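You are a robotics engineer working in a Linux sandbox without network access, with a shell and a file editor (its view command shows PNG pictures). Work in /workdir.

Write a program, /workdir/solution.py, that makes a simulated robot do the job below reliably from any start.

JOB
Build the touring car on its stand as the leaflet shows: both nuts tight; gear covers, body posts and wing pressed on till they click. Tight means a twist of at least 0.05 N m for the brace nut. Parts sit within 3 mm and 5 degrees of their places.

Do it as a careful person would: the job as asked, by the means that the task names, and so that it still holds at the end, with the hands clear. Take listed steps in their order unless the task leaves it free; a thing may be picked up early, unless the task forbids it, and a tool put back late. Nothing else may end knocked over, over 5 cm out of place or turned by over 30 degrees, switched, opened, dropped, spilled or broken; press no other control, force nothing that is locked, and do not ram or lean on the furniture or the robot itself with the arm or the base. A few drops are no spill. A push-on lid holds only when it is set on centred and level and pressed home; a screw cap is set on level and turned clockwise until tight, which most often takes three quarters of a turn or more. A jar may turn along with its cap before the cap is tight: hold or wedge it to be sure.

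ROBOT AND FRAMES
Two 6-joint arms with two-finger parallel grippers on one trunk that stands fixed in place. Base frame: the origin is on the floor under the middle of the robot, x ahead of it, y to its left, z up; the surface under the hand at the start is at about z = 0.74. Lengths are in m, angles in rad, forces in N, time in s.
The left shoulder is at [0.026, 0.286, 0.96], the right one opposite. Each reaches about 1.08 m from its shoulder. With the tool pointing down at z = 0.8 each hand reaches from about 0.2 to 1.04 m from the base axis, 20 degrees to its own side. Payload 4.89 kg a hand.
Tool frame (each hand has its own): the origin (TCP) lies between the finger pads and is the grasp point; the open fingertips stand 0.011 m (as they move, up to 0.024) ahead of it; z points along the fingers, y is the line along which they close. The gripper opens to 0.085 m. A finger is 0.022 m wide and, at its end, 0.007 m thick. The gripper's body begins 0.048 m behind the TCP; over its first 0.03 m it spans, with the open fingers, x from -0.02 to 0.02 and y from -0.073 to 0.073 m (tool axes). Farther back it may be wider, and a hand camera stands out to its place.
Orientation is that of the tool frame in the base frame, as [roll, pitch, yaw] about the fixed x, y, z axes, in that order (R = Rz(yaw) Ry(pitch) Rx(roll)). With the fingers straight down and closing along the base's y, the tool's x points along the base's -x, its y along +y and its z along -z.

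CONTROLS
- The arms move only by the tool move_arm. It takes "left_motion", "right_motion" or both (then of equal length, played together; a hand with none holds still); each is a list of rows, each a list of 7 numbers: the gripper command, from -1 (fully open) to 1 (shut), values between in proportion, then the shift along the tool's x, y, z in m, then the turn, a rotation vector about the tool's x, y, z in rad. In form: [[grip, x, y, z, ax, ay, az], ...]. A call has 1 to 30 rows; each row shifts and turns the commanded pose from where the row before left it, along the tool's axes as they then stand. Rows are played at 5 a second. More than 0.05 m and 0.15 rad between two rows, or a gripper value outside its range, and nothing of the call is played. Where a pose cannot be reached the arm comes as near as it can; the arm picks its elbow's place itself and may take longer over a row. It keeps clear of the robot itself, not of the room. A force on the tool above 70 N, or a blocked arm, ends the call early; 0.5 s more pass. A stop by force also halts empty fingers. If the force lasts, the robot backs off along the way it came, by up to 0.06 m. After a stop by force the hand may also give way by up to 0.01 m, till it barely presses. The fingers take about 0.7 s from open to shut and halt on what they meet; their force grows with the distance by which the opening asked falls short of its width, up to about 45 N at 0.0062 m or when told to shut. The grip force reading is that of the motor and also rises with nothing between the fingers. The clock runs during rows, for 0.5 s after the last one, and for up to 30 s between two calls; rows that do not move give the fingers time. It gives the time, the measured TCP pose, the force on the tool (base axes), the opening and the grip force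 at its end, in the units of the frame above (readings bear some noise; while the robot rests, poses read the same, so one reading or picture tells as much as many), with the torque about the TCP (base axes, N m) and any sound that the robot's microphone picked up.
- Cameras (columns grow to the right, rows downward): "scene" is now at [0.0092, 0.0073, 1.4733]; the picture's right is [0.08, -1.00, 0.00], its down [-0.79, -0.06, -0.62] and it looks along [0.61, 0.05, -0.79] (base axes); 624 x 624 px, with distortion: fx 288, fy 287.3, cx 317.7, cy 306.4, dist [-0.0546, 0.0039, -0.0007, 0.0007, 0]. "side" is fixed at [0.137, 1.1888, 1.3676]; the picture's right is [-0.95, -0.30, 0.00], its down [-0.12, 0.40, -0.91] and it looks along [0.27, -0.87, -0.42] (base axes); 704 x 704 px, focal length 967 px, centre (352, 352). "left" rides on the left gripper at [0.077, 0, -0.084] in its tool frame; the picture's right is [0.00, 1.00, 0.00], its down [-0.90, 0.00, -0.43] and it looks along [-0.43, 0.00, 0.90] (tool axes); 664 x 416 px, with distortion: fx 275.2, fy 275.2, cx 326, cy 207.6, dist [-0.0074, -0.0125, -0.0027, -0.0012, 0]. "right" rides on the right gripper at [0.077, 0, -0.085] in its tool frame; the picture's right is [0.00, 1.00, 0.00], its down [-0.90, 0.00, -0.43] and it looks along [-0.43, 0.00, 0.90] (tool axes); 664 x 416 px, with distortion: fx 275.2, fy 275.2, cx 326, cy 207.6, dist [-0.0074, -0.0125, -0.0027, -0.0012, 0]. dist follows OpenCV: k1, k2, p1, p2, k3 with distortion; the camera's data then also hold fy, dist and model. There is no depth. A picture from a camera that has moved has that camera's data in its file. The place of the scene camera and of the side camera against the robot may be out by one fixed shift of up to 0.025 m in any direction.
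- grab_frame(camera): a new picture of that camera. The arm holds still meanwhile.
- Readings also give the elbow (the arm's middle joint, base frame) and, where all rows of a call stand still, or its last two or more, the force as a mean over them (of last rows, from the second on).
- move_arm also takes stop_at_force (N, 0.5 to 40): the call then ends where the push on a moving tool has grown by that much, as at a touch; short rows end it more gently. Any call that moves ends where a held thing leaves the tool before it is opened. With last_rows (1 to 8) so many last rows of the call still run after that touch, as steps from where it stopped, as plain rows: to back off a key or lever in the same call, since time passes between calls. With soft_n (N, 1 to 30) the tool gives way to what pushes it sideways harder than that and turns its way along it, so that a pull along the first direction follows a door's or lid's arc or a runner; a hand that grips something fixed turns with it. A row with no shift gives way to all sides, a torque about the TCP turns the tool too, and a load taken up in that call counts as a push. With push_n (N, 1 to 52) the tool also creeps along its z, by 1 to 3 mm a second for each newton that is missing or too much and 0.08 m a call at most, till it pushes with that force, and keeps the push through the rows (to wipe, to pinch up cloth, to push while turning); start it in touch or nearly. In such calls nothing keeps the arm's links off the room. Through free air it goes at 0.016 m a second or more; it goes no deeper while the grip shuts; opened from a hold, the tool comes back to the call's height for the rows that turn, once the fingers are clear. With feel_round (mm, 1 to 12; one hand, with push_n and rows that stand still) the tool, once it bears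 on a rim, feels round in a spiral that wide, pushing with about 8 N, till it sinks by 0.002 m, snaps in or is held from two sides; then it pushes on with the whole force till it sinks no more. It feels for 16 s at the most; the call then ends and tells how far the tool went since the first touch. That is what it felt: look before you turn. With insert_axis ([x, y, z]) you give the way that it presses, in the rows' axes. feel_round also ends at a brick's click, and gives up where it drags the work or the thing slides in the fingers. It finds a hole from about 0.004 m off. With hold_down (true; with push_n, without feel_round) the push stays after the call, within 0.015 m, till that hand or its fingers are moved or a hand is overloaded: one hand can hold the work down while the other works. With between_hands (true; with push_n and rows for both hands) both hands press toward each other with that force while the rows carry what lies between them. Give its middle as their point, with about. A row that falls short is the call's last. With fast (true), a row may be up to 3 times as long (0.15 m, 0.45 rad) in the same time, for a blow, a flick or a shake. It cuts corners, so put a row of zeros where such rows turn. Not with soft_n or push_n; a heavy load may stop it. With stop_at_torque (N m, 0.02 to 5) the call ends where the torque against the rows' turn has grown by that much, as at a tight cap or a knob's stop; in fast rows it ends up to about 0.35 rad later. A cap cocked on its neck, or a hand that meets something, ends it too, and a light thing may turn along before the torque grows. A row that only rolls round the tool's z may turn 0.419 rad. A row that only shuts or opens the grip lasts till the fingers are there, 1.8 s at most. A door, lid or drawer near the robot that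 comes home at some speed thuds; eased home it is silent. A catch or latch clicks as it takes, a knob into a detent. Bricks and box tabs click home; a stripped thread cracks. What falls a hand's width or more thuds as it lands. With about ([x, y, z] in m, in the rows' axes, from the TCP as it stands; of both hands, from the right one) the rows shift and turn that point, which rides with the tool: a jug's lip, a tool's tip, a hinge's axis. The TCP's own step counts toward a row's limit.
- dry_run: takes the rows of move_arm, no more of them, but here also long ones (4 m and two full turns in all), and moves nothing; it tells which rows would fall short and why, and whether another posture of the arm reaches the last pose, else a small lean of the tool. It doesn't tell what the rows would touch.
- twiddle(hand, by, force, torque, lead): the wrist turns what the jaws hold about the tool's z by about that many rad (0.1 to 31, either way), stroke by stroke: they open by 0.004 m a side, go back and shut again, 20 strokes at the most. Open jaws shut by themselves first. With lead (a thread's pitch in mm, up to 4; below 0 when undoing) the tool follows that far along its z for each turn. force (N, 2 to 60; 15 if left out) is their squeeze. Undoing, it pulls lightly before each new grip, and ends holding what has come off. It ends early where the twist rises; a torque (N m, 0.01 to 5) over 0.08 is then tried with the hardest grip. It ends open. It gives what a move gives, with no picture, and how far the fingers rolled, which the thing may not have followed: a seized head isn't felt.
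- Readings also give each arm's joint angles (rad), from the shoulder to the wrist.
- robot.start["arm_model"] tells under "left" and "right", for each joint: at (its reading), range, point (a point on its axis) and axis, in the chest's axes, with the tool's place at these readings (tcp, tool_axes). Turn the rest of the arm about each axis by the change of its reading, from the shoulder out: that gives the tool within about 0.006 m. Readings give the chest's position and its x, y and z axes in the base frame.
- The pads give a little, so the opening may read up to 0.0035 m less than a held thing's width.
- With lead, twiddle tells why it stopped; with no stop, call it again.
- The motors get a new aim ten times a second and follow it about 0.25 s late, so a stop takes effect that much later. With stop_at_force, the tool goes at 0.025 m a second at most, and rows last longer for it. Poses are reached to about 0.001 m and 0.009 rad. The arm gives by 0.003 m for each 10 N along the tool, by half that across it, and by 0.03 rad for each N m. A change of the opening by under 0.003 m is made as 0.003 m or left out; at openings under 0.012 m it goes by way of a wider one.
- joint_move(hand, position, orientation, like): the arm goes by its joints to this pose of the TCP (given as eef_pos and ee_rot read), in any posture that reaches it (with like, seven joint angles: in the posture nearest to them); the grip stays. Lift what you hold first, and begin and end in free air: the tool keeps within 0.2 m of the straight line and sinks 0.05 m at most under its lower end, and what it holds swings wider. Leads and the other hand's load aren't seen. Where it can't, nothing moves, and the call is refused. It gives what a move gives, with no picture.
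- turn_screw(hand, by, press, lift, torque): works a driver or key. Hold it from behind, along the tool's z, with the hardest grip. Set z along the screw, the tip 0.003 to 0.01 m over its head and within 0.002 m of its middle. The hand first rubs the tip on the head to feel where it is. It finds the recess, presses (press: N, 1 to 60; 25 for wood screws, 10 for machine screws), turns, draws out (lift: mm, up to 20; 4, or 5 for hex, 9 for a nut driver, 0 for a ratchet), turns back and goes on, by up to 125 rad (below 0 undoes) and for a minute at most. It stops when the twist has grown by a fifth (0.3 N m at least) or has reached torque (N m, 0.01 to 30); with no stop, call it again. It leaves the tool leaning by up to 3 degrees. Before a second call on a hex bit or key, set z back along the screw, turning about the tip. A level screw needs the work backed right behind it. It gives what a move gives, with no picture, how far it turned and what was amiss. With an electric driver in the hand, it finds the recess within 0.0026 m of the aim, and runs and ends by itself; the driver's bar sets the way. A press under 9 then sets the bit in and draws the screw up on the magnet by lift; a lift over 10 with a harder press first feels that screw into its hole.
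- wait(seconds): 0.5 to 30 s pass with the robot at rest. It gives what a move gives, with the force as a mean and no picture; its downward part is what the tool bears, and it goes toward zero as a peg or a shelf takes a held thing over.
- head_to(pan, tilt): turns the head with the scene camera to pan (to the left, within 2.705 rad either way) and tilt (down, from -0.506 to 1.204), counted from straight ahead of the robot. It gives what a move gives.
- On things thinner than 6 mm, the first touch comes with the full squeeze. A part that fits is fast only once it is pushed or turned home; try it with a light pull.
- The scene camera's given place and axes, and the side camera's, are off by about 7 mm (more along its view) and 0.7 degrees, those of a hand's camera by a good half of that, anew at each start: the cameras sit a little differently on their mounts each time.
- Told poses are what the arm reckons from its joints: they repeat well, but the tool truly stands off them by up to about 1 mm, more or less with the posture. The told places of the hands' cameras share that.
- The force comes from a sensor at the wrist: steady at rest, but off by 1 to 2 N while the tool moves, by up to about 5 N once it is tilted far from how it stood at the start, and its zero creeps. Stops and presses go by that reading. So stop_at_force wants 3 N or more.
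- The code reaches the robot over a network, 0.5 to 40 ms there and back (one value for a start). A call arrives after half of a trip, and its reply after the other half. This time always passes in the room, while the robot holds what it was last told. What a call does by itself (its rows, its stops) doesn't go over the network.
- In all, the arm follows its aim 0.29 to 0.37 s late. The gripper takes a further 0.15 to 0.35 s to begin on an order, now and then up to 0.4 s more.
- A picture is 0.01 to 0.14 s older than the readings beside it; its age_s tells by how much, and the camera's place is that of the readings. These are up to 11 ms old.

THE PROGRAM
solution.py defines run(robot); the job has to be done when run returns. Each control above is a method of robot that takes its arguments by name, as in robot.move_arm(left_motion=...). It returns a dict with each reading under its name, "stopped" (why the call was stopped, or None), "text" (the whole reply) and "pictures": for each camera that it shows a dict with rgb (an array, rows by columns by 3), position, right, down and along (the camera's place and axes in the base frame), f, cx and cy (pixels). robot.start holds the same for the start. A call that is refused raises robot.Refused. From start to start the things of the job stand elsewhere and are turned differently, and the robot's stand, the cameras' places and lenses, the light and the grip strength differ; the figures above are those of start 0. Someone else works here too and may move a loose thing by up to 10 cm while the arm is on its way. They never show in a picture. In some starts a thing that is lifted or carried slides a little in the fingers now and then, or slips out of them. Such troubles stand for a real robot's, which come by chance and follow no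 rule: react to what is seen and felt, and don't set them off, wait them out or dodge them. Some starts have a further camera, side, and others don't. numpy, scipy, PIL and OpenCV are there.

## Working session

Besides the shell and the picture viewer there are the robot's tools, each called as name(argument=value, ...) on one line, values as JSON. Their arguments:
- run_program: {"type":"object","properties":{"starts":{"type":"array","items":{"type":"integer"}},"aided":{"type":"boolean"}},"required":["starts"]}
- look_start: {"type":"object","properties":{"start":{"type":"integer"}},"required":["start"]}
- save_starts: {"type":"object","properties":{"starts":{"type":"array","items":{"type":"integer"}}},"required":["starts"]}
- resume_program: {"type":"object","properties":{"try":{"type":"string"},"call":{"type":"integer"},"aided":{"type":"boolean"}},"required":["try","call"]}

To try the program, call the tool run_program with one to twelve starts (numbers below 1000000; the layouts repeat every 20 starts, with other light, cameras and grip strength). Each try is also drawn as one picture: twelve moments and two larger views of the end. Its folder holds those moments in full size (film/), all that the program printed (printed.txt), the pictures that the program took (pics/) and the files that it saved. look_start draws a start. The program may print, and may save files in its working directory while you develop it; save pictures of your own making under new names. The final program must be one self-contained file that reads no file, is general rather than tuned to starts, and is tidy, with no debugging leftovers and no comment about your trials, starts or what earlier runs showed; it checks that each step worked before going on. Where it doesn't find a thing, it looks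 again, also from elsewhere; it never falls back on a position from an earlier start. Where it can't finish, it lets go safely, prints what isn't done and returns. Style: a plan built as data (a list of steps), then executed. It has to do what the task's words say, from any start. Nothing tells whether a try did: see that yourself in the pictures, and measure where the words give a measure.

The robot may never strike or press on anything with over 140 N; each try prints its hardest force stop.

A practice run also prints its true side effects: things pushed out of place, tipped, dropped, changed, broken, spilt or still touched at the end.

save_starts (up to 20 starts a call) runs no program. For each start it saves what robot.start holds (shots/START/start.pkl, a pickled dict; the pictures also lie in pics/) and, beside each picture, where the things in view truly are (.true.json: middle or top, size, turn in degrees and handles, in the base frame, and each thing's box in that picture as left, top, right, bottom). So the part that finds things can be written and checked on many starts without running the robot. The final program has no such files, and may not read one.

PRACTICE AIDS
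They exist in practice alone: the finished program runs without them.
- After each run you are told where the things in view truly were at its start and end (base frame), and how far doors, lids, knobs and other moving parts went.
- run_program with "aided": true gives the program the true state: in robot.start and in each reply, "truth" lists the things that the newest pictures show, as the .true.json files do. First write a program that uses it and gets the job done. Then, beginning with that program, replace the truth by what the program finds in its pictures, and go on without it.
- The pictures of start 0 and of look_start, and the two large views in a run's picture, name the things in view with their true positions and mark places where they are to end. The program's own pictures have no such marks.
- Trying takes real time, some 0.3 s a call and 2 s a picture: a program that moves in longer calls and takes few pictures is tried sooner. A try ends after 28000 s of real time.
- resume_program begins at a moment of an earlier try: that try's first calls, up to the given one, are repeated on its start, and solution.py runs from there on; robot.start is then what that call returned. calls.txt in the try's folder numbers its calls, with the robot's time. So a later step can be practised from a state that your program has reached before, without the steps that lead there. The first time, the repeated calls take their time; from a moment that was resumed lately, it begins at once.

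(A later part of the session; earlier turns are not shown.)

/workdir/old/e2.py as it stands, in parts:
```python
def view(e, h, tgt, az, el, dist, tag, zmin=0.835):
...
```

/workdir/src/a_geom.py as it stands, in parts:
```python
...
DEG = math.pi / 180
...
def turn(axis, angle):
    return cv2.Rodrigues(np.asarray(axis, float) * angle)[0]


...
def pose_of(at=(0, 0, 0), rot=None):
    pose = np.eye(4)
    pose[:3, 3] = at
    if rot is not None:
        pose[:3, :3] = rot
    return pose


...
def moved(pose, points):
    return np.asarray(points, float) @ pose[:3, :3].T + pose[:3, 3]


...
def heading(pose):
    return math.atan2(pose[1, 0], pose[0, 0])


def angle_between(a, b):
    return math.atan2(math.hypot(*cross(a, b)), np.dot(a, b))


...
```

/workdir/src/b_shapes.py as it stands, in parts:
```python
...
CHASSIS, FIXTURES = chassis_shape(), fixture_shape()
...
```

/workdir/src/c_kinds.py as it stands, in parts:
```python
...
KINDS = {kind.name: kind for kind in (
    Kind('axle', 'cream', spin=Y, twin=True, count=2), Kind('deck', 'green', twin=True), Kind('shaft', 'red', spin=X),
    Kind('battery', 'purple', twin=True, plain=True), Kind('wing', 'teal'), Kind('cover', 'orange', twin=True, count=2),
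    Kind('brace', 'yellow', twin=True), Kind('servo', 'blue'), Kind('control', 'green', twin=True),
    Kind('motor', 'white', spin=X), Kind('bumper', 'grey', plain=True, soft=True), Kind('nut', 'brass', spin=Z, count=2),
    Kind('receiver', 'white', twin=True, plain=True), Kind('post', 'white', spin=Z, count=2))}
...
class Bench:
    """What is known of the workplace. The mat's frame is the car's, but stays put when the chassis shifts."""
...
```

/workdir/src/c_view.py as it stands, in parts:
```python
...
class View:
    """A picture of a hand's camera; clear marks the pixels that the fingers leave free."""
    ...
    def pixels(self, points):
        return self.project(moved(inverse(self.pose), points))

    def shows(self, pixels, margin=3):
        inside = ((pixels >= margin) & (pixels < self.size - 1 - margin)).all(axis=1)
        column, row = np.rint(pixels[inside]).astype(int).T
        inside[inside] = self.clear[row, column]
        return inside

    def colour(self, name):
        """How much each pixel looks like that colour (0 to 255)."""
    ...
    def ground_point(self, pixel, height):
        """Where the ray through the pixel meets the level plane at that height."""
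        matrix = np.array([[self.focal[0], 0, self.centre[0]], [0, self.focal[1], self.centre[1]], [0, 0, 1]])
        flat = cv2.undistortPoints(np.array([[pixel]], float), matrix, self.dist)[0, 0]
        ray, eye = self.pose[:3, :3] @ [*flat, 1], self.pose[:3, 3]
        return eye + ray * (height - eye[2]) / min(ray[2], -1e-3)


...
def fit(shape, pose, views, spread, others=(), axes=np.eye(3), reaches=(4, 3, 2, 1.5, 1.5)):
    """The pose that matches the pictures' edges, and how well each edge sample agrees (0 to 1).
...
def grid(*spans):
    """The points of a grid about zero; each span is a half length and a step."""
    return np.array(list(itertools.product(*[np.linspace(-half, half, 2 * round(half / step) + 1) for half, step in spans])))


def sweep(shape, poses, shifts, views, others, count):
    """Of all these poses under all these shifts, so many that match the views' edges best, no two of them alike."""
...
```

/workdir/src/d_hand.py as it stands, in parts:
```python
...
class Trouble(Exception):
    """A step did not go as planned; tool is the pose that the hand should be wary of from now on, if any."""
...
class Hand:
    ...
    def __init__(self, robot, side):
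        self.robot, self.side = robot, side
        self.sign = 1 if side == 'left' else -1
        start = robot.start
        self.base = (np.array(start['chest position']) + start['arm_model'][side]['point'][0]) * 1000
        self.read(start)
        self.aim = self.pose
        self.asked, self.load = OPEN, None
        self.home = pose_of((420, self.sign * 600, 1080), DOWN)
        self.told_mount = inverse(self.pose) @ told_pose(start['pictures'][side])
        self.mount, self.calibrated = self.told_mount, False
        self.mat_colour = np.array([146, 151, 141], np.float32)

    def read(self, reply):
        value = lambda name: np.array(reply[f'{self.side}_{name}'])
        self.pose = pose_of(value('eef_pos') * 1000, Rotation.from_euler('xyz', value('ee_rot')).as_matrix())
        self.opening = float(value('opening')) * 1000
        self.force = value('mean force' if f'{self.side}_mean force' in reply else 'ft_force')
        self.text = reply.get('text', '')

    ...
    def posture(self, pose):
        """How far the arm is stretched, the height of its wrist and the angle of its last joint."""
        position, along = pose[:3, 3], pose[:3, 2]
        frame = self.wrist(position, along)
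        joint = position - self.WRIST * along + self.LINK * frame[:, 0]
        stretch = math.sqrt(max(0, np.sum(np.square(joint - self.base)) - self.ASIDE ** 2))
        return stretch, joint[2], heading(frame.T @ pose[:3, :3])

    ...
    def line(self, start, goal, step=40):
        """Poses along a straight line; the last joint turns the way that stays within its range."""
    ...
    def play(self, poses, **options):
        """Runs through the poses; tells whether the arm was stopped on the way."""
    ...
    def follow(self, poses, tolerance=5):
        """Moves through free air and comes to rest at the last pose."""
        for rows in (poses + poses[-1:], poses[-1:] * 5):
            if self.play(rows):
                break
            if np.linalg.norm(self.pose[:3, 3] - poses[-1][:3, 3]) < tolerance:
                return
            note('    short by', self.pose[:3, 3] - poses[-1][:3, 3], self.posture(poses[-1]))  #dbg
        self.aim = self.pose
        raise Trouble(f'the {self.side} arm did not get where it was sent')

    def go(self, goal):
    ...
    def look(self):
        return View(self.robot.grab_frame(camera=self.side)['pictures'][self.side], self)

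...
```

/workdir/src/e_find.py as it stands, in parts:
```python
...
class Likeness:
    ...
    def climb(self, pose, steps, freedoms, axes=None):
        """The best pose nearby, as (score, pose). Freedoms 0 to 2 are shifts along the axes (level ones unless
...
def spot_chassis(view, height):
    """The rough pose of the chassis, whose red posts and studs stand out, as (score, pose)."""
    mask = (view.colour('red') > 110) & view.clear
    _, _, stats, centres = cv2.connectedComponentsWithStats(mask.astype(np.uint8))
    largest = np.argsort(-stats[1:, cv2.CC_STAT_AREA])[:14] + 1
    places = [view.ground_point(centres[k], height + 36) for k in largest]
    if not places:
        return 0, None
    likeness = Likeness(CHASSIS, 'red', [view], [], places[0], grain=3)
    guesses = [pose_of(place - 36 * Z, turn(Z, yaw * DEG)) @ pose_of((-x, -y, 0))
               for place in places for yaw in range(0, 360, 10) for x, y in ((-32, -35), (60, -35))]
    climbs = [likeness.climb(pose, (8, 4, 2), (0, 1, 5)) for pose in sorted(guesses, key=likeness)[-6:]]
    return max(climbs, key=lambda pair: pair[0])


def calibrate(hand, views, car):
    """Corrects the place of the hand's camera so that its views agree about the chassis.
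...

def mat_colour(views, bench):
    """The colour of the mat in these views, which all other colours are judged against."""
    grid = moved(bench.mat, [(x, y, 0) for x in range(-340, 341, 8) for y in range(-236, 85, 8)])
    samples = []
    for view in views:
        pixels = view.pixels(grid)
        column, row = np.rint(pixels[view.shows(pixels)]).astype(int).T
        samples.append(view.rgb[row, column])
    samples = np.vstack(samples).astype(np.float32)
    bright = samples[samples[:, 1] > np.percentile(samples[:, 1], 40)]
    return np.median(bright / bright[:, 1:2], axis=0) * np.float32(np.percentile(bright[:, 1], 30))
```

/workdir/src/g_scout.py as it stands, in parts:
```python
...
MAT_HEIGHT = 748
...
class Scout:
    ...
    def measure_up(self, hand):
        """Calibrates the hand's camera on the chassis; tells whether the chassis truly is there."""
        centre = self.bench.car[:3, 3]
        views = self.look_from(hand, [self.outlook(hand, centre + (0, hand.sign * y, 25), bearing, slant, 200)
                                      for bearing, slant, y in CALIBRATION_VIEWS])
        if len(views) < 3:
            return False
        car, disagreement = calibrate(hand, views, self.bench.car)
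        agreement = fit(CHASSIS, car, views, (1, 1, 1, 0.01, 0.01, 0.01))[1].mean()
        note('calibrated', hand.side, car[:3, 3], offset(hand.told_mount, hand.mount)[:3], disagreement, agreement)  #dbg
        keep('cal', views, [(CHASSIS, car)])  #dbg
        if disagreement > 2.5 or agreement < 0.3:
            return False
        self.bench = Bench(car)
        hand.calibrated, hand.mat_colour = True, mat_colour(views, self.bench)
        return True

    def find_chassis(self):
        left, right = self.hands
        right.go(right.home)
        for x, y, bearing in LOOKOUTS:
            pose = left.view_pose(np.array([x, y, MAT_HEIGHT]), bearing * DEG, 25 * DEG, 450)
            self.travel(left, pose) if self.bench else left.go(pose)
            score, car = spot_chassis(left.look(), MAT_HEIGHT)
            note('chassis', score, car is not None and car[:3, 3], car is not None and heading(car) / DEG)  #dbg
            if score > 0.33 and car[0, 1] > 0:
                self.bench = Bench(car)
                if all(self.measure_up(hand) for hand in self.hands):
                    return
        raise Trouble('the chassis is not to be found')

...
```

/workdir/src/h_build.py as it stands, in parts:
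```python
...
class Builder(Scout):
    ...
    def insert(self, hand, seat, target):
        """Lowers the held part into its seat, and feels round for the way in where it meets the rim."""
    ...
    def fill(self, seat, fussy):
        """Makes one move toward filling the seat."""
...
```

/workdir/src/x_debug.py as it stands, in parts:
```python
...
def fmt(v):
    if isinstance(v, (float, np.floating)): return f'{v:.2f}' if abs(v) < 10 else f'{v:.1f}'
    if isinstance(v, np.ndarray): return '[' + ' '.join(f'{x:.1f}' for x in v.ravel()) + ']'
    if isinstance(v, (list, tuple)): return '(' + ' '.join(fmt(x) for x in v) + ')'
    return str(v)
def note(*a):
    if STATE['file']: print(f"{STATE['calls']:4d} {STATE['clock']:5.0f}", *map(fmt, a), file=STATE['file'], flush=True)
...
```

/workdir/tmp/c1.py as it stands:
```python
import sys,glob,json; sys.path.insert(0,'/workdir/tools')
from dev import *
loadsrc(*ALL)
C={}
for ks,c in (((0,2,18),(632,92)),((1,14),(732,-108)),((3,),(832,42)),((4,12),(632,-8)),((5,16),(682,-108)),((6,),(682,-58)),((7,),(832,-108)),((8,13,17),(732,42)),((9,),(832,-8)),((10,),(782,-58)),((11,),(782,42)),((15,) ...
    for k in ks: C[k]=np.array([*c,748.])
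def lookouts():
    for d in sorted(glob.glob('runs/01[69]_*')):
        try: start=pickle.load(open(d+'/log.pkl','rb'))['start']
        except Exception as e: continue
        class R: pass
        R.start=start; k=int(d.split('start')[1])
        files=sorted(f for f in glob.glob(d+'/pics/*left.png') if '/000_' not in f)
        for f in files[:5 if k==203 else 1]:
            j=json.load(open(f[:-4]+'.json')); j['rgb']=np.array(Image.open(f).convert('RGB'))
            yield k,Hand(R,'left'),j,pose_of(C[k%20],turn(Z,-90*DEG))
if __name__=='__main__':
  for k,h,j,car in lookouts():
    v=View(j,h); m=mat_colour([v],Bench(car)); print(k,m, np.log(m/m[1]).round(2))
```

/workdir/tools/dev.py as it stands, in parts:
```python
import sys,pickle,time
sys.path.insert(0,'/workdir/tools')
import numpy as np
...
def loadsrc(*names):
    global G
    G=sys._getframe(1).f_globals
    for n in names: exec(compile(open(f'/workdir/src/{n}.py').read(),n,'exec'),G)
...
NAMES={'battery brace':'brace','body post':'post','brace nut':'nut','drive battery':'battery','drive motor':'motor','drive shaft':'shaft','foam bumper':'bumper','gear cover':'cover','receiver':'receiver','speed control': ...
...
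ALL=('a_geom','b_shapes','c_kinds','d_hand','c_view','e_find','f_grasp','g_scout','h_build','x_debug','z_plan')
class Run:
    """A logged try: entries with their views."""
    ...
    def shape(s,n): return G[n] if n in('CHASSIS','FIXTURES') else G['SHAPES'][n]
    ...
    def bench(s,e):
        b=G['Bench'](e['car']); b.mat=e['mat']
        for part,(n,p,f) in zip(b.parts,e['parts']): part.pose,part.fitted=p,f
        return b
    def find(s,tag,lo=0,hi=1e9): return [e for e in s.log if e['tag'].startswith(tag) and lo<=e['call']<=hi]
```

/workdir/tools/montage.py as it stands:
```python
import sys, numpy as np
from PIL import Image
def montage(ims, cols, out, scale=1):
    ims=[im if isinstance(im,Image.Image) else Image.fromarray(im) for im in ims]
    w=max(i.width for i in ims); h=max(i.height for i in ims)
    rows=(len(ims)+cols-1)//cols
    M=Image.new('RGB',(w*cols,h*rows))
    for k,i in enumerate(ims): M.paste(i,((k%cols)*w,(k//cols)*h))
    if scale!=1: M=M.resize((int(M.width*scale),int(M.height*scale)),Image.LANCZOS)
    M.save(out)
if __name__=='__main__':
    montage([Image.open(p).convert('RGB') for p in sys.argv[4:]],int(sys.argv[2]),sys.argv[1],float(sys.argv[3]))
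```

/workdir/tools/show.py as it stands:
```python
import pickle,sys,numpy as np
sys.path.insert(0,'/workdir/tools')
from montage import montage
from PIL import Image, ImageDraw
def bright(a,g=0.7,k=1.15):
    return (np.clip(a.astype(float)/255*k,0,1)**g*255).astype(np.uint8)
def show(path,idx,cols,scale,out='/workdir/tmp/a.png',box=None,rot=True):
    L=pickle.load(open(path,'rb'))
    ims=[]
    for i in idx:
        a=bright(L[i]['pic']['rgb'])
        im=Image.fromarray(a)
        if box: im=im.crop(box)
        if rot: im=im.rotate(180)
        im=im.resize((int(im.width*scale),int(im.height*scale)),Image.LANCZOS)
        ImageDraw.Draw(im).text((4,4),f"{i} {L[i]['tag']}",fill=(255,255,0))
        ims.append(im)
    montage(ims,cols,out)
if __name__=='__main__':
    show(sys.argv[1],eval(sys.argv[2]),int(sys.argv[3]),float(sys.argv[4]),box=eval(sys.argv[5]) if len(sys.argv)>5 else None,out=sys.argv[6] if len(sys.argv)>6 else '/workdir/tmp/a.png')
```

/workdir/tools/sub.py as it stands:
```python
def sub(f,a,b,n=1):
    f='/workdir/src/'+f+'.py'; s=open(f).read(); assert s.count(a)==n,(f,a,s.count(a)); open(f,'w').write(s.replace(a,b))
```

```bash
cd /workdir && cat > tmp/c2.py <<'E'
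exec(open('tmp/c1.py').read().split("if __name__")[0])
def spot2(view, height):
    mask = (view.colour('red') > 110) & view.clear
    _, _, stats, centres = cv2.connectedComponentsWithStats(mask.astype(np.uint8))
    largest = np.argsort(-stats[1:, cv2.CC_STAT_AREA])[:20] + 1
    places = np.array([view.ground_point(centres[k], height + 36) - 36 * Z for k in largest]).reshape(-1, 3)
    if not len(places):
        return 0, None
    found=[]
    for yaw in np.arange(-130, -49, 2.5) * DEG:
        pose = pose_of(view.ground_point(view.centre, height), turn(Z, yaw))
        anchors = np.array([(-32, -35, 0), (60, -35, 0), (-131, 0, 0), (131, 0, 0)]) @ pose[:3, :3].T
        shifts = (places[:, None, None] - anchors[:, None] + grid((9, 3), (9, 3), (0, 1)) - pose[:3, 3]).reshape(-1, 3)
        found += sweep(CHASSIS, [pose], shifts, [view], [], 1)
    found = sweep(CHASSIS, found, grid((3, 1.5), (3, 1.5), (0, 1)), [view], [], 3)
    fits = [fit(CHASSIS, p, [view], (5, 5, 5, 0.01, 0.01, 0.05), reaches=(3, 2, 1.5, 1.5)) for p in found]
    return [(round(w.mean(),2), len(w), p[:3,3].round(), round(heading(p)/DEG)) for p,w in fits]
for k,h,j,car in lookouts():
    v=View(j,h); t=time.time()
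    h.mat_colour=mat_colour([v],Bench(pose_of(v.ground_point(v.centre-[0,50],748)+[70,0,0],turn(Z,-90*DEG))))
    sc,p=spot_chassis(v,748); t1=time.time()
    r=spot2(v,748)
    print(k,np.log(h.mat_colour/h.mat_colour[1]).round(2),round(sc,2),(p[:3,3]-car[:3,3]).round(),round(fit(CHASSIS,p,[v],(5,5,5,.01,.01,.05),reaches=(6,4,3,2,1.5,1.5))[1].mean(),2),f'{t1-t:.1f}s',[(a,(c-car[:3,3]),d) for a,b,c,d in r[:2]],f'{time.time()-t1:.1f}s')
E
OMP_NUM_THREADS=1 python tmp/c2.py | sed 's/np.float64//g; s/array//g'
```

```text
100 [-0.1   0.   -0.04] 0.66 [3. 2. 0.] 0.51 1.2s [((0.51), ([ 3.,  3., -8.]), -90), ((0.51), ([ 3.,  3., -8.]), -90)] 5.1s
101 [-0.07  0.   -0.05] 0.62 [-9. -1.  0.] 0.57 1.6s [((0.57), ([-9.,  0.,  1.]), -90), ((0.57), ([-9.,  0.,  0.]), -90)] 4.7s
102 [ 0.01  0.   -0.09] 0.72 [ 3. -1.  0.] 0.55 1.4s [((0.55), ([ 0., -3.,  6.]), -89), ((0.36), ([ 0., -3.,  4.]), -88)] 5.7s
106 [-0.06  0.   -0.04] 0.64 [ 0. -0.  0.] 0.52 1.4s [((0.52), ([-1.,  1., -1.]), -90), ((0.52), ([-1.,  1., -1.]), -90)] 3.9s
107 [ 0.   0.  -0.1] 0.56 [-0.  0.  0.] 0.63 0.9s [((0.63), ([  4.,  -1., -10.]), -90), ((0.62), ([  4.,  -1., -10.]), -90)] 3.0s
109 [-0.05  0.   -0.07] 0.6 [-5.  5.  0.] 0.58 1.1s [((0.58), ([-11.,   5.,   7.]), -90), ((0.58), ([-11.,   5.,   7.]), -90)] 2.9s
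112 [-0.02  0.   -0.09] 0.6 [1. 2. 0.] 0.55 1.0s [((0.55), ([0., 1., 1.]), -89), ((0.55), ([0., 1., 1.]), -89)] 4.8s
113 [ 0.03  0.   -0.11] 0.56 [ 5. -1.  0.] 0.51 1.3s [((0.51), ([ 7., -1., -8.]), -90), ((0.51), ([ 7., -1., -8.]), -90)] 2.7s
116 [-0.04  0.   -0.12] 0.63 [ 0. -7.  0.] 0.45 0.6s [((0.45), ([ 0., -7.,  0.]), -90), ((0.45), ([ 0., -7.,  0.]), -90)] 2.5s
119 [-0.03  0.   -0.11] 0.6 [ 4. -4.  0.] 0.4 1.1s [((0.4), ([ 4., -4.,  1.]), -90), ((0.39), ([ 4., -5.,  1.]), -90)] 3.8s
202 [-0.04  0.   -0.09] 0.72 [-1. -1.  0.] 0.47 1.4s [((0.47), ([-2., -1., -1.]), -90), ((0.47), ([-2., -1., -1.]), -90)] 5.0s
203 [-0.17  0.    0.  ] 0.46 [ 3. -8.  0.] 0.46 0.8s [((0.46), ([ 3., -7., -4.]), -90), ((0.43), ([ 3., -7., -4.]), -90)] 3.1s
203 [-0.17  0.    0.  ] 0.49 [-2. -8.  0.] 0.46 1.0s [((0.46), ([-1., -7., -4.]), -90), ((0.46), ([-1., -8., -4.]), -90)] 2.4s
203 [-0.17  0.    0.  ] 0.48 [ 3. -6.  0.] 0.48 1.0s [((0.48), ([ 6., -4., -5.]), -90), ((0.48), ([ 6., -4., -5.]), -90)] 2.4s
203 [-0.17  0.    0.01] 0.44 [ 4. -5.  0.] 0.42 0.8s [((0.43), ([ 5., -5., -4.]), -90), ((0.42), ([ 5., -5., -4.]), -90)] 2.6s
203 [-0.17  0.    0.  ] 0.47 [-2. -8.  0.] 0.48 0.9s [((0.49), ([ 0., -8., -4.]), -90), ((0.49), ([ 0., -8., -4.]), -90)] 3.0s
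205 [-0.01  0.   -0.12] 0.63 [ 1. -2.  0.] 0.55 1.7s [((0.55), ([ 1., -1.,  1.]), -90), ((0.55), ([ 1., -1.,  1.]), -90)] 3.6s
208 [-0.07  0.   -0.07] 0.61 [ 2. -2.  0.] 0.46 0.9s [((0.47), ([-1., -3.,  7.]), -90), ((0.46), ([-1., -3.,  7.]), -90)] 2.1s
210 [-0.08  0.   -0.05] 0.6 [-2.  1.  0.] 0.46 0.6s [((0.46), ([-6.,  2.,  7.]), -90), ((0.46), ([-6.,  2.,  7.]), -90)] 2.3s
211 [-0.04  0.   -0.07] 0.62 [7. 3. 0.] 0.58 0.7s [((0.58), ([ 6.,  3., -1.]), -90), ((0.58), ([ 6.,  3., -1.]), -90)] 2.7s
212 [-0.01  0.   -0.1 ] 0.63 [10. -4.  0.] 0.56 1.0s [((0.56), ([11., -2., -5.]), -90), ((0.56), ([11., -2., -5.]), -90)] 4.5s
213 [-0.05  0.   -0.03] 0.6 [ 3. -0.  0.] 0.59 1.4s [((0.59), ([ 3.,  0., -2.]), -90), ((0.58), ([ 3.,  0., -2.]), -90)] 3.9s
214 [-0.04  0.   -0.12] 0.63 [ 2. -2.  0.] 0.41 1.0s [((0.41), ([ 1., -1.,  0.]), -90), ((0.41), ([ 1., -1.,  0.]), -90)] 2.8s
215 [-0.02  0.   -0.09] 0.62 [1. 1. 0.] 0.55 1.1s [((0.55), ([0., 2., 0.]), -90), ((0.51), ([1., 2., 0.]), -90)] 3.2s
217 [-0.06  0.   -0.04] 0.59 [-5. -3.  0.] 0.47 1.4s [((0.47), ([-6., -4.,  2.]), -90), ((0.47), ([-6., -4.,  2.]), -90)] 3.9s
218 [-0.04  0.   -0.07] 0.71 [1. 5. 0.] 0.49 1.6s [((0.49), ([0., 3., 1.]), -90), ((0.48), ([0., 4., 1.]), -90)] 4.8s
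```

```bash
cd /workdir && grep -B8 -A3 "short by" runs/019_start208/notes.txt | cut -c1-200 | head -30; sed -n '310,320p' runs/019_start208/calls.txt | cut -c1-250; for s in 210 211 212 213 215 217 218; do echo $s; grep -B2 "short by" runs/019_start$s/notes.txt | grep -v "^--" | cut -c1-130; done
```

```text
 234   798     before grasp (([0.9 1.7 -0.0] 0.56 0.41 0.83) ([1.0 1.8 -0.0] 0.49 0.41 0.83))
 238   804     gripped 32.0 of 32 off [-0.1 0.3 0.1] [0.0 -0.3 0.2] [0.2 -0.1 -0.7]
 241   807     load ([-0.3 -0.0 -0.0] 0.01) 0.45 115
 244   813     car [-0.3 -0.4 0.3] [0.0 -0.2 -0.1] 0.39 886
 244   813     load ([-0.1 -0.0 0.0] -0.00) 0.30 114
 246   816     down 3.13 off [-0.1 -0.4 0.1] [-0.6 -0.2] [-0.1 0.6 -1.6]
 247   833     feel 3 8 [0.9 2.8 -4.4] [-0.2 0.6 6.0] ( [0.0003, 0.0029, -0.0001])
 247   833     felt -1.27 off [-0.5 0.4 -1.7] [-2.9 0.5]
 255   848     short by [0.9 -0.8 -4.9] (770.1 1122.2 -0.13)
 257   850     car [-1.2 0.8 0.2] [-0.2 0.1 0.7] 0.40 4292
 257   850     seated (([-0.4 0.2 -0.4] 3.57 0.36 0.86) ([-0.4 0.2 -0.3] 3.60 0.36 0.86) ([-0.3 0.2 -0.2] 3.48 0.36 0.86))
 257   850 receiver (-56 -35 22)
--
 269   878     gripped 26.0 of 26 off [0.3 0.2 -0.4] [-0.0 -0.1 -0.2] [-0.1 0.0 -0.7]
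 272   881     load ([0.0 0.0 0.0] -0.00) 0.47 50
 275   888     car [-0.0 -0.1 -0.3] [-0.1 0.1 -0.0] 0.35 825
 275   888     load ([-0.5 -0.0 -0.0] -0.00) 0.33 28
 277   892     down -1.32 off [-0.0 -0.1 0.3] [0.3 -0.2] [-0.3 -0.4 0.0]
 286   908     car [0.2 -0.2 0.3] [-0.1 0.1 -0.0] 0.39 4716
 286   908     seated (([0.5 0.1 -0.6] 1.23 0.58 0.75) ([0.5 0.1 -0.6] 1.23 0.58 0.75) ([1.0 0.1 5.3] 1.68 0.40 0.76))
 286   908 motor (30 27.1 41.6)
 288   918     short by [-4.0 2.3 2.2] (669.0 1106.2 -0.46)
 289   920     short by [-4.0 2.3 2.2] (669.0 1106.2 -0.46)
 289   920 !! Trying again: the right arm did not get where it was sent.
 289   920 motor (30 27.1 41.6)
 295   928   located motor 0.66 ([132.8 -197.8 16.2] 0 0) (0.93 0.01)
310 953.1 s move_arm
311 956.8 s move_arm
312 958.5 s move_arm
313 960.6 s move_arm
314 960.6 s grab_frame
315 961.8 s move_arm
316 963.7 s move_arm
317 966.0 s move_arm
318 967.5 s move_arm
319 967.5 s grab_frame
320 968.6 s move_arm
210
 363  1099     felt 3.47 off [1.0 1.1 -0.4] [-0.9 2.6]
 364  1101 !! Trying again: the motor does not go into its seat.
 367  1107     short by [1.0 3.0 -3.9] (562.2 1112.3 0.50)
 368  1109     short by [1.1 3.0 -3.9] (562.2 1112.3 0.50)
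211
  75   188     feel 3 8 [-0.6 0.0 -3.9] [-0.5 0.6 6.1] ( [-0.0008, 0.0001, -0.0002])
  75   188     felt -1.45 off [-0.1 0.5 -0.1] [-0.1 -0.7]
  81   199     short by [-1.6 -1.1 -5.6] (783.6 1107.9 -0.19)
  82   201     short by [-1.6 -1.0 -5.5] (783.6 1107.9 -0.19)
212
 252   820   located servo 0.64 ([100.0 -170.0 15.6] 3 116) (1.83 0.06)
 252   820   move right seat c1.5 w32+12/8 tip[-0.1 0.0 15.0] lean 3/0 pull 0
 254   828     short by [2.1 -4.5 -2.4] (417.9 1099.2 -0.02)
 310   952     seated (([1.0 -0.3 -1.0] 2.20 0.59 0.73) ([1.0 -0.3 -1.0] 2.18 0.59 0.73) ([1.3 -0.6 4.9] 1.31 0.41 0.73))
 310   952 motor (30 27.1 41.6)
 311   958     short by [6.6 1.0 -1.7] (457.2 1322.0 0.80)
 312   959     short by [6.6 1.0 -1.5] (457.2 1322.0 0.80)
 688  1712     gripped 12.7 of 13.0 off [-0.1 -0.6 -0.2] [0.1 0.0 0.2] [-0.3 -0.2 -1.0]
 691  1715     load ([0.6 0.0 0.0] -0.00) 0.54 89
 693  1722     short by [1.8 -2.3 -4.4] (550.5 1126.7 1.80)
 694  1724     short by [1.8 -2.4 -4.4] (550.5 1126.7 1.80)
213
  88   211     seated (([-0.1 0.1 -0.6] 0.55 0.56 0.92) ([-0.1 0.1 -0.6] 0.55 0.56 0.92) ([-1.2 0.2 -0.2] 0.71 0.48 0.91))
  88   211 brace (14 -35 41)
  89   216     short by [1.2 2.2 -4.8] (622.7 1109.7 -0.11)
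  90   218     short by [1.2 2.2 -4.6] (622.7 1109.7 -0.11)
215
 416  1199     feel 3 8 [0.0 2.4 -15.3] [0.8 1.0 5.6] ( [-0.0003, 0.0023, -0.0012])
 416  1199     felt -3.25 off [0.3 0.7 -3.1] [0.1 -0.3]
 422  1211     short by [0.9 -0.9 -4.9] (799.4 1087.1 1.03)
 423  1213     short by [1.0 -0.8 -4.9] (799.4 1087.1 1.03)
 457  1265     seated (([-0.3 0.1 -0.3] 0.29 0.28 0.67) ([-0.3 3.9 0.0] 0.29 0.33 0.64) ([-0.3 -2.9 -0.2] 0.34 0.31 0.64))
 457  1265 axle (100 0 41.6)
 459  1276     short by [-5.1 0.3 -2.5] (711.8 1079.6 -1.23)
 460  1277     short by [-5.1 0.2 -2.6] (711.8 1079.6 -1.23)
217
 411  1167     feel 3 8 [-0.4 -1.3 -1.5] [1.2 0.5 6.3] ( [-0.0002, -0.0019, -0.0012])
 411  1167     felt -0.71 off [1.1 -0.3 1.2] [0.9 0.1]
 417  1179     short by [0.9 -3.8 -4.8] (799.3 1114.8 0.26)
 418  1180     short by [0.8 -3.7 -4.4] (799.3 1114.8 0.26)
 556  1459     seated (([0.2 -0.0 1.4] 0.77 0.46 0.84) ([0.2 0.0 1.4] 1.04 0.46 0.84) ([0.3 -0.0 1.4] 0.68 0.45 0.84))
 556  1459 post (-131 0 64.5)
 557  1465     short by [6.9 -0.7 -2.6] (773.0 1110.4 0.12)
 558  1467     short by [7.0 -0.9 -2.5] (773.0 1110.4 0.12)
218
 257   834     seated (([-0.5 0.1 -0.0] 1.02 0.45 0.89) ([-0.6 2.2 -2.0] 2.36 0.41 0.88) ([-1.0 -1.8 2.0] 1.30 0.40 0.85))
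 257   834 servo (-55.3 33 22)
 258   838     short by [1.8 1.1 -5.2] (409.2 1050.1 -0.93)
 259   840     short by [1.8 1.1 -5.2] (409.2 1050.1 -0.93)
 609  1542     gripped 12.9 of 13.0 off [-0.2 0.0 0.2] [-0.2 0.0 -0.0] [-0.9 -0.6 2.8]
 612  1545     load ([-0.3 -0.1 -0.0] -0.00) 0.29 83
 613  1551     short by [2.8 -2.9 -3.6] (306.7 1022.9 1.41)
 614  1552     short by [2.9 -2.9 -3.6] (306.7 1022.9 1.41)
```

```bash
cd /workdir && python - <<'E'
import sys; sys.path.insert(0,'tools')
from sub import sub
sub('d_hand','''        """Moves through free air and comes to rest at the last pose."""
        for rows in (poses + poses[-1:], poses[-1:] * 5):
            if self.play(rows):
                break
            if np.linalg.norm(self.pose[:3, 3] - poses[-1][:3, 3]) < tolerance:
                return
            note('    short by', self.pose[:3, 3] - poses[-1][:3, 3], self.posture(poses[-1]))  #dbg
        self.aim = self.pose
        raise Trouble(f'the {self.side} arm did not get where it was sent')
''','''        """Moves through free air and comes to rest at the last pose, making up for the error that rows gather."""
        goal = poses[-1]
        for tries_left in (2, 1, 0):
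            if self.play(poses + [goal]):
                break
            miss = np.linalg.norm(self.pose[:3, 3] - goal[:3, 3])
            if miss > 6: note('    short by', self.pose[:3, 3] - goal[:3, 3], self.posture(goal))  #dbg
            if miss < (2 if tries_left else tolerance):
                return
            self.aim = self.pose if miss < 15 else self.aim
            poses = self.line(self.aim, goal) + [goal]
        self.aim = self.pose
        raise Trouble(f'the {self.side} arm did not get where it was sent')
''')
sub('e_find','''    """The rough pose of the chassis, whose red posts and studs stand out, as (score, pose)."""''','''    """The rough pose of the chassis, whose red studs stand out, and how well its edges agree (0 to 1)."""''')
sub('e_find','''    if not places:
        return 0, None
''','''    if not places:
        return None, 0
''')
sub('e_find','''for yaw in range(0, 360, 10) for x, y in ((-32, -35), (60, -35))]
    climbs = [likeness.climb(pose, (8, 4, 2), (0, 1, 5)) for pose in sorted(guesses, key=likeness)[-6:]]
    return max(climbs, key=lambda pair: pair[0])
''','''for yaw in range(-160, -19, 10) for x, y in ((-32, -35), (60, -35))]
    guesses = [pose for pose in guesses if view.shows(view.pixels(moved(pose, CHASSIS.centres))).mean() > 0.6]
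    climbs = [likeness.climb(pose, (8, 4, 2), (0, 1, 5))[1] for pose in sorted(guesses, key=likeness)[-8:]]
    fits = [fit(CHASSIS, pose, [view], (5, 5, 1, 0.002, 0.002, 0.05), reaches=(6, 4, 3, 2, 1.5)) for pose in climbs]
    return max(((pose, agreement.mean()) for pose, agreement in fits), key=lambda pair: pair[1], default=(None, 0))
''')
sub('g_scout','''            score, car = spot_chassis(left.look(), MAT_HEIGHT)
            note('chassis', score, car is not None and car[:3, 3], car is not None and heading(car) / DEG)  #dbg
            if score > 0.33 and car[0, 1] > 0:
''','''            view = left.look()
            left.mat_colour = mat_colour([view], pose_of((x, y, MAT_HEIGHT), turn(Z, -90 * DEG)))
            car, agreement = spot_chassis(view, MAT_HEIGHT)
            note('chassis', agreement, car is not None and car[:3, 3], car is not None and heading(car) / DEG)  #dbg
            if agreement > 0.28:
''')
sub('g_scout','''        car, disagreement = calibrate(hand, views, self.bench.car)
''','''        hand.mat_colour = mat_colour(views, self.bench.mat)
        car, disagreement = calibrate(hand, views, self.bench.car)
''')
sub('g_scout','''        self.bench = Bench(car)
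        hand.calibrated, hand.mat_colour = True, mat_colour(views, self.bench)
''','''        self.bench, hand.calibrated = Bench(car), True
''')
sub('e_find','def mat_colour(views, bench):','def mat_colour(views, mat):')
sub('e_find','''    grid = moved(bench.mat, [(x, y, 0) for x in range(-340, 341, 8) for y in range(-236, 85, 8)])
''','''    spots = moved(mat, grid((340, 8), (160, 8), (0, 1)) - 76 * Y)
''')
sub('e_find','pixels = view.pixels(grid)','pixels = view.pixels(spots)')
sub('d_hand',"self.mat_colour = np.array([146, 151, 141], np.float32)","self.mat_colour = None")
E
cat > tmp/c2.py <<'E'
exec(open('tmp/c1.py').read().split("if __name__")[0])
for k,h,j,car in lookouts():
    v=View(j,h); t=time.time(); out=[]
    h.mat_colour=mat_colour([v],pose_of((730,0,748),turn(Z,-90*DEG)))
    p,sc=spot_chassis(v,748)
    # false level: blank out the chassis
    px=v.pixels(moved(car,CHASSIS.corners)); j2=dict(j,rgb=j['rgb'].copy()); fill(j2['rgb'],px,tuple(map(int,h.mat_colour)))
    print(k,np.log(h.mat_colour/h.mat_colour[1]).round(2),round(sc,2),(p[:3,3]-car[:3,3]).round(),round(spot_chassis(View(j2,h),748)[1],2),f'{time.time()-t:.1f}s')
E
OMP_NUM_THREADS=1 python tmp/c2.py | sed 's/np.float64//g; s/array//g'
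```

```text
100 [-0.1   0.   -0.05] 0.5 [ 3.  2. -7.] 0.24 2.5s
101 [-0.07  0.   -0.05] 0.57 [-8.  0.  1.] 0.31 2.3s
102 [ 0.    0.   -0.09] 0.55 [ 0. -3.  5.] 0.26 2.2s
106 [-0.07  0.   -0.04] 0.51 [-1.  1. -1.] 0.21 2.2s
107 [ 0.   0.  -0.1] 0.6 [ 4. -1. -9.] 0.19 2.4s
109 [-0.05  0.   -0.07] 0.56 [-10.   5.   6.] 0.27 2.4s
112 [-0.03  0.   -0.1 ] 0.54 [0. 1. 0.] 0.3 2.6s
113 [ 0.03  0.   -0.1 ] 0.5 [ 7. -1. -8.] 0.31 2.1s
116 [-0.05  0.   -0.13] 0.45 [ 0. -6.  0.] 0 1.2s
119 [-0.03  0.   -0.11] 0.4 [ 4. -4.  1.] 0.19 2.3s
202 [-0.04  0.   -0.09] 0.46 [-2. -1. -0.] 0.2 2.9s
203 [-0.17  0.    0.  ] 0.46 [ 3. -7. -4.] 0.22 2.5s
203 [-0.17  0.    0.  ] 0.45 [-1. -7. -3.] 0.2 2.8s
203 [-0.17  0.    0.  ] 0.48 [ 5. -5. -4.] 0.16 2.3s
203 [-0.17  0.    0.01] 0.42 [ 5. -5. -4.] 0.18 3.0s
203 [-0.17  0.    0.01] 0.47 [-1. -8. -3.] 0.23 2.2s
205 [-0.01  0.   -0.13] 0.54 [ 1. -1.  1.] 0.26 2.2s
208 [-0.07  0.   -0.07] 0.46 [-1. -3.  6.] 0.23 2.4s
210 [-0.08  0.   -0.04] 0.45 [-5.  2.  6.] 0.2 2.4s
211 [-0.04  0.   -0.07] 0.56 [ 6.  3. -1.] 0.25 2.3s
212 [-0.02  0.   -0.11] 0.56 [11. -3. -4.] 0.23 2.7s
213 [-0.05  0.   -0.03] 0.58 [ 3. -0. -2.] 0.31 2.8s
214 [-0.05  0.   -0.12] 0.41 [ 1. -1.  0.] 0 1.7s
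215 [-0.02  0.   -0.09] 0.53 [1. 2. 0.] 0.31 3.5s
217 [-0.06  0.   -0.04] 0.47 [-6. -4.  1.] 0.24 3.3s
218 [-0.04  0.   -0.07] 0.47 [-0.  3.  2.] 0.21 3.2s
```

```bash
cd /workdir && cat > tmp/sl.py <<'E'
# in-hand truth against the program's belief
import sys,glob; sys.path.insert(0,'/workdir/tools')
from dev import *
loadsrc(*ALL)
thr=float(sys.argv[2])
for d in sorted(glob.glob(f'runs/{sys.argv[1]}*')):
    R=Run(d.split('/')[1]); n=0; out=[]
    for e in R.find('load'):
        name=e['tag'].split()[1]; kind=KINDS[name]; pose,taken=e['items'][0][1],e['items'][1][1]
        tool=e['hands'][e['views'][0]['side']]['pose']; c=moved(taken,kind.shape.middle)
        T=[t for t in R.truth.get(e['call'],[]) if NAMES.get(t['name'])==name]
        if not T: continue
        t=min(T,key=lambda t:np.linalg.norm(np.array(t['centre'])*1000-c)); err=tool[:3,:3].T@(np.array(t['centre'])*1000-c)
        if np.linalg.norm(err)>60: continue
        n+=1; tilt=angle_between(taken[:3,2],Z)/DEG; yaw=(t['yaw']-heading(taken)/DEG+90)%180-90 if kind.spin is None or not kind.spin[2] else 0
        if np.abs(err).max()>thr or (abs(t['tilt']-tilt)>3 and (kind.spin is None or kind.spin[2])) or abs(yaw)>3:
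            out.append(f"   {e['call']} {name} err{fmt(err)} fit{fmt(tool[:3,:3].T@(moved(pose,kind.shape.middle)-c))} tilt {t['tilt']}/{tilt:.0f} yaw {yaw:.0f}")
    print(d,n,len(out)); print(*out,sep='\n') if out else 0
E
OMP_NUM_THREADS=1 python tmp/sl.py 019 2.2
```

```text
runs/019_start202 48 8
   70 battery err[1.4 0.4 2.9] fit[0.4 0.0 0.0] tilt 0/0 yaw 0
   73 battery err[0.9 -0.4 3.4] fit[0.6 0.1 0.0] tilt 1/0 yaw 1
   78 battery err[0.4 -0.3 4.0] fit[1.1 0.1 0.0] tilt 1/1 yaw 0
   83 battery err[1.0 -0.3 3.2] fit[0.7 0.1 0.0] tilt 1/1 yaw 0
   92 battery err[0.1 -0.0 3.7] fit[-0.3 -0.1 0.0] tilt 1/0 yaw 0
   115 battery err[0.4 -0.1 0.1] fit[-0.4 -0.0 0.0] tilt 0/4 yaw 1
   119 battery err[0.4 -0.7 0.1] fit[1.1 0.0 0.0] tilt 4/0 yaw -0
   649 cover err[-0.1 0.4 3.6] fit[1.3 -0.1 0.0] tilt 0/0 yaw -1
runs/019_start203 0 0
runs/019_start205 40 2
   775 bumper err[0.8 -0.0 -3.9] fit[1.2 -0.0 -0.0] tilt 12/2 yaw 3
   780 bumper err[1.9 -0.5 -2.9] fit[1.5 -0.6 -0.0] tilt 7/1 yaw 4
runs/019_start208 38 2
   613 post err[0.6 -0.1 -2.4] fit[-0.7 0.0 -0.0] tilt 0/0 yaw 0
   616 post err[0.9 -0.5 -2.3] fit[-0.9 -0.0 -0.0] tilt 0/0 yaw 0
runs/019_start210 46 11
   244 servo err[0.0 0.0 3.2] fit[0.3 0.0 0.0] tilt 2/0 yaw 0
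   249 servo err[0.6 0.1 3.2] fit[0.3 -0.0 0.0] tilt 3/1 yaw 0
   254 servo err[0.4 -0.3 3.0] fit[0.3 0.0 0.0] tilt 1/1 yaw 0
   263 servo err[-0.0 -0.3 2.9] fit[1.5 -0.0 0.0] tilt 1/0 yaw 0
   350 motor err[0.8 -0.7 3.8] fit[2.3 0.0 0.0] tilt 10/0 yaw 0
   355 motor err[0.8 -0.1 3.8] fit[2.2 0.1 0.0] tilt 11/0 yaw -0
   360 motor err[0.6 0.1 4.0] fit[-0.4 -0.0 0.0] tilt 11/2 yaw 0
   372 motor err[-0.0 0.2 3.6] fit[0.4 0.0 0.0] tilt 11/0 yaw 0
   562 cover err[-0.5 0.5 2.2] fit[1.1 -0.0 0.0] tilt 1/0 yaw 1
   567 cover err[-0.5 0.5 2.3] fit[0.9 -0.0 0.0] tilt 1/1 yaw 0
   848 bumper err[2.2 -1.1 0.6] fit[0.5 -0.9 0.0] tilt 0/0 yaw 4
runs/019_start211 41 4
   803 bumper err[3.2 -1.5 0.5] fit[0.4 -1.0 -0.0] tilt 2/1 yaw 5
   808 bumper err[3.6 -0.6 -2.3] fit[0.6 -0.4 0.0] tilt 7/2 yaw 5
   813 bumper err[3.7 -0.1 -3.8] fit[0.2 -0.5 -0.0] tilt 11/2 yaw 4
   822 bumper err[3.8 -0.0 -3.9] fit[-0.3 -0.3 -0.0] tilt 11/0 yaw 4
runs/019_start212 37 1
   834 bumper err[0.6 -0.4 -1.2] fit[1.2 -0.5 -0.0] tilt 6/1 yaw 3
runs/019_start213 40 1
   139 nut err[-0.1 0.4 -2.4] fit[-0.6 0.1 -0.0] tilt 179/180 yaw 0
runs/019_start214 63 24
   251 servo err[0.3 1.2 4.9] fit[0.3 0.0 -0.0] tilt 1/2 yaw -0
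   254 servo err[0.3 -0.4 3.7] fit[0.5 -0.0 0.0] tilt 3/0 yaw 0
   259 servo err[-0.1 -1.6 3.1] fit[1.1 -0.1 0.0] tilt 1/1 yaw 0
   264 servo err[0.8 -1.6 3.5] fit[-0.0 -0.1 0.0] tilt 2/1 yaw 0
   273 servo err[0.0 -0.9 3.2] fit[1.0 -0.0 0.0] tilt 1/1 yaw -0
   599 cover err[0.0 0.6 1.5] fit[-0.8 0.0 -0.0] tilt 172/9 yaw 1
   602 cover err[-0.4 0.6 1.8] fit[-0.4 0.0 0.0] tilt 178/0 yaw -0
   607 cover err[-0.8 -0.0 1.0] fit[-0.3 0.1 0.0] tilt 178/1 yaw 0
   612 cover err[-0.9 0.3 1.2] fit[-0.3 -0.0 -0.0] tilt 177/0 yaw -0
   621 cover err[-1.3 0.8 0.8] fit[-0.6 0.1 -0.0] tilt 177/1 yaw 0
   645 cover err[0.2 0.1 0.2] fit[-0.3 -0.1 0.0] tilt 180/0 yaw 0
   648 cover err[-1.4 -0.1 2.5] fit[0.8 0.1 0.0] tilt 180/0 yaw 0
   653 cover err[-1.6 -0.4 3.4] fit[0.7 0.0 0.0] tilt 179/1 yaw -1
   658 cover err[-0.8 0.2 3.2] fit[1.0 -0.0 0.0] tilt 179/1 yaw 0
   667 cover err[-1.1 0.3 2.7] fit[-0.5 -0.0 0.0] tilt 179/0 yaw 0
   690 cover err[2.3 0.1 1.0] fit[-0.3 0.0 0.0] tilt 180/180 yaw -2
   693 cover err[2.7 0.1 4.4] fit[1.1 -0.1 0.0] tilt 92/90 yaw -0
   717 cover err[-2.3 0.5 2.1] fit[-0.3 -0.1 0.0] tilt 90/91 yaw 0
   720 cover err[-1.1 0.8 3.0] fit[-0.2 -0.0 0.0] tilt 1/1 yaw -1
   725 cover err[-0.5 0.6 2.7] fit[-0.4 -0.0 -0.0] tilt 1/1 yaw -1
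   730 cover err[-0.2 1.1 1.8] fit[0.1 -0.0 0.0] tilt 6/2 yaw -1
   856 deck err[-0.7 -0.0 2.9] fit[0.1 0.0 0.0] tilt 0/1 yaw 0
   861 deck err[-0.6 0.5 2.5] fit[0.3 0.0 0.0] tilt 1/0 yaw 0
   866 deck err[-0.7 0.1 2.3] fit[0.3 0.0 0.0] tilt 2/1 yaw 0
runs/019_start215 42 5
   105 brace err[2.2 0.1 1.4] fit[0.7 -0.0 0.0] tilt 1/0 yaw -0
   280 servo err[0.9 1.1 2.9] fit[0.3 -0.0 0.0] tilt 1/0 yaw -0
   285 servo err[1.3 0.9 2.8] fit[0.5 -0.0 0.0] tilt 2/1 yaw -0
   290 servo err[1.6 0.3 2.9] fit[0.2 -0.0 0.0] tilt 1/1 yaw 0
   413 axle err[0.1 0.9 -2.4] fit[-0.4 0.1 -0.0] tilt 4/0 yaw 0
runs/019_start217 54 10
   828 bumper err[0.9 0.2 -3.5] fit[0.6 0.1 0.0] tilt 7/0 yaw 2
   833 bumper err[0.7 -0.3 -3.4] fit[0.7 0.0 0.0] tilt 8/0 yaw 3
   842 bumper err[1.0 -0.1 -3.0] fit[1.1 -0.1 0.0] tilt 6/0 yaw 3
   878 bumper err[-1.1 -0.7 -3.9] fit[-0.4 0.3 -0.0] tilt 9/0 yaw -3
   883 bumper err[-1.1 -0.4 -2.3] fit[-0.5 0.2 -0.0] tilt 6/1 yaw -3
   892 bumper err[-1.5 -0.3 -2.7] fit[0.3 0.1 0.0] tilt 5/0 yaw -3
   928 bumper err[0.9 -0.2 -1.6] fit[1.1 0.1 -0.0] tilt 5/1 yaw 3
   933 bumper err[0.8 -0.6 -2.6] fit[0.8 -0.1 0.0] tilt 7/0 yaw 4
   942 bumper err[0.9 -0.3 -3.6] fit[-0.0 -0.1 -0.0] tilt 9/0 yaw 3
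   977 bumper err[-1.9 -0.4 -2.8] fit[-0.4 0.9 -0.0] tilt 7/1 yaw -3
runs/019_start218 37 2
   68 battery err[-0.6 1.3 -0.0] fit[-0.1 -0.0 0.0] tilt 0/3 yaw 0
   276 servo err[2.5 0.9 -1.1] fit[-0.1 -0.0 -0.0] tilt 1/0 yaw -1
```

```bash
cd /workdir && sed -i 's/if agreement > 0.28:/if agreement > 0.34:/' src/g_scout.py && for s in 202 214; do echo == $s; grep -B7 -A4 "slipped" runs/019_start$s/notes.txt | grep -E "move|slipped|load|gripped|located|found|heard|stopped" | cut -c1-170; done
```

```text
== 202
 185   395   located nut 0.69 ([-430.2 -130.4 -1.1] 85 -11) (72.6 0.42)
 193   407   located nut 0.64 ([-429.4 -131.0 -1.0] 90 -96) (1.02 0.09)
 193   407   move left aside c8.1 w16+12/10 tip[1.9 0.0 7.1] lean 45/45 pull 0
 201   425     gripped 15.5 of 16 off [-0.1 0.1 -0.5] [0.0 0.1 0.1] [0.1 -0.4 -0.3]
 203   428     left (stopped in row 4 (left hand): the held thing left the tool; the commanded pose is now the measured one) [-0.5 -0.8 -0.1]
 203   428 !! Trying again: the nut slipped out of the fingers.
 212   449   found nut 0.77 ([-420.7 -126.5 -2.4] 0 106) 0
 219   463   located nut 0.76 ([-420.8 -126.0 -2.2] 0 91) (0.57 0.00)
 219   463   move left seat c2.8 w16+12/8 tip[0.0 0.0 4.0] lean 0/0 pull 0
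 514  1315   located axle 0.58 ([234.8 -35.5 30.0] 3 -165) (0.35 0.01)
 514  1315   move right seat c3.9 w6+12/8 tip[0.0 -31.0 -8.0] lean 0/0 pull 0
 522  1331     gripped 5.60 of 6 off [-0.6 0.2 -0.2] [0.2 0.1 0.1] [-0.9 0.2 0.6]
 524  1333     right (stopped in row 3 (right hand): the held thing left the tool; the commanded pose is now the measured one) [-1.0 0.0 0.1]
 524  1333 !! Trying again: the axle slipped out of the fingers.
 533  1353   found axle 0.54 ([169.1 4.4 29.6] 0 -176) 0
 537  1364   located axle 0.52 ([168.7 4.6 29.9] 2 -175) (0.58 0.01)
 537  1364   move right seat c3.9 w6+12/8 tip[0.0 -31.0 -8.0] lean 0/0 pull 0
 928  2128   located wing 0.72 ([403.9 -160.8 9.4] 2 164) (0.78 0.00)
 928  2128   move right seat c3.1 w30+12/8 tip[6.0 -22.0 22.0] lean 2/0 pull 0
 936  2149     gripped 30.0 of 30 off [0.2 -0.2 0.0] [-0.2 0.0 0.2] [-0.7 0.5 0.1]
 939  2152     load ([-0.0 0.2 -0.0] -0.01) 0.46 203
 940  2157     right (heard: thud stopped in row 23 (right hand): the held thing left the tool; the commanded pose is now the measured one) [-1.0 0.3 -0.3]
 940  2157 !! Trying again: the wing slipped out of the fingers.
 950  2180   found wing 0.62 ([261.2 -95.6 17.1] 90 56) 0
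 957  2192   located wing 0.67 ([261.1 -95.5 17.4] 92 79) (0.36 0.03)
 957  2192   move right aside c7.4 w19+12/10 tip[-7.7 0.0 2.6] lean 47/45 pull 0
== 214
 384  1080   located axle 0.56 ([-240.7 -0.5 30.5] 0 180) (0.87 0.00)
 384  1080   move left seat c4.4 w6+12/8 tip[0.0 -39.0 -8.0] lean 0/0 pull 0
 392  1096     gripped 6.00 of 6 off [0.3 -0.0 0.4] [0.1 0.3 -0.2] [-0.2 0.8 0.5]
 394  1098     left (stopped in row 3 (left hand): the held thing left the tool; the commanded pose is now the measured one) [-0.5 1.0 0.1]
 394  1098 !! Trying again: the axle slipped out of the fingers.
 403  1116   found axle 0.56 ([-238.1 32.2 30.4] 2 180) 0
 409  1128   located axle 0.57 ([-238.1 31.9 30.4] 1 179) (0.33 0.00)
 409  1128   move left seat c4.4 w6+12/8 tip[0.0 -39.0 -8.0] lean 0/0 pull 0
 477  1266   located shaft 0.70 ([267.9 -198.1 21.5] 6 0) (0.45 0.00)
 477  1266   move right seat c4.8 w6+12/4 tip[-6.7 0.0 -6.0] lean 0/0 pull 0
 485  1284     gripped 5.70 of 6 off [-0.1 -0.3 0.0] [0.1 0.2 0.0] [-0.7 -0.4 0.2]
 487  1286     right (stopped in row 3 (right hand): the held thing left the tool; the commanded pose is now the measured one) [-1.1 -0.2 -0.1]
 487  1286 !! Trying again: the shaft slipped out of the fingers.
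 496  1308   found shaft 0.65 ([210.1 -197.1 21.4] 15 2) 0
 501  1316   located shaft 0.69 ([209.8 -197.3 21.4] 9 2) (0.38 0.00)
 501  1316   move right aside c1.3 w6+12/10 tip[31.3 0.0 -8.0] lean 2/0 pull 0
 561  1432   located cover 0.72 ([-363.9 35.5 7.8] 0 -128) (0.54 0.00)
 561  1432   move left seat c1.3 w40+12/8 tip[0.0 0.0 3.5] lean 0/0 pull 0
 568  1446     gripped 39.5 of 40 off [0.2 0.4 0.2] [-0.0 -0.1 0.2] [-0.3 1.1 0.9]
 571  1448     load ([-0.3 0.0 0.0] 0.02) 0.47 109
 572  1450     left (stopped in row 7 (left hand): the held thing left the tool; the commanded pose is now the measured one) [-1.3 0.8 0.8]
 572  1450 !! Trying again: the cover slipped out of the fingers.
 581  1469   found cover 0.67 ([-390.1 62.0 2.0] 0 -104) 0
 588  1481   located cover 0.65 ([-389.5 60.6 4.5] 9 -105) (2.88 0.15)
 588  1481   move left seat c1.3 w40+12/8 tip[0.0 0.0 3.5] lean 9/0 pull 0
1016  2382   located post 0.74 ([319.1 -136.5 6.8] 90 -15) (0.64 0.00)
1016  2382   move right aside c6.6 w13+12/10 tip[2.1 0.0 10.8] lean 45/45 pull 0
1024  2399     gripped 12.7 of 13.0 off [0.1 -0.3 0.1] [0.0 -0.2 0.1] [-2.0 -2.0 1.4]
1027  2401     load ([-1.4 -0.0 -0.0] -0.00) 0.48 87
1028  2408     right (heard: thud stopped in row 28 (right hand): the held thing left the tool; the commanded pose is now the measured one) [1.3 -1.4 2.0]
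1028  2408 !! Trying again: the post slipped out of the fingers.
1037  2426   found post 0.72 ([-25.2 -195.4 15.4] 0 92) 0
1044  2437   located post 0.69 ([-25.4 -195.4 15.8] 0 93) (0.39 0.00)
1044  2437   move right seat c1.8 w13+12/8 tip[0.0 0.0 3.0] lean 0/0 pull 0
```

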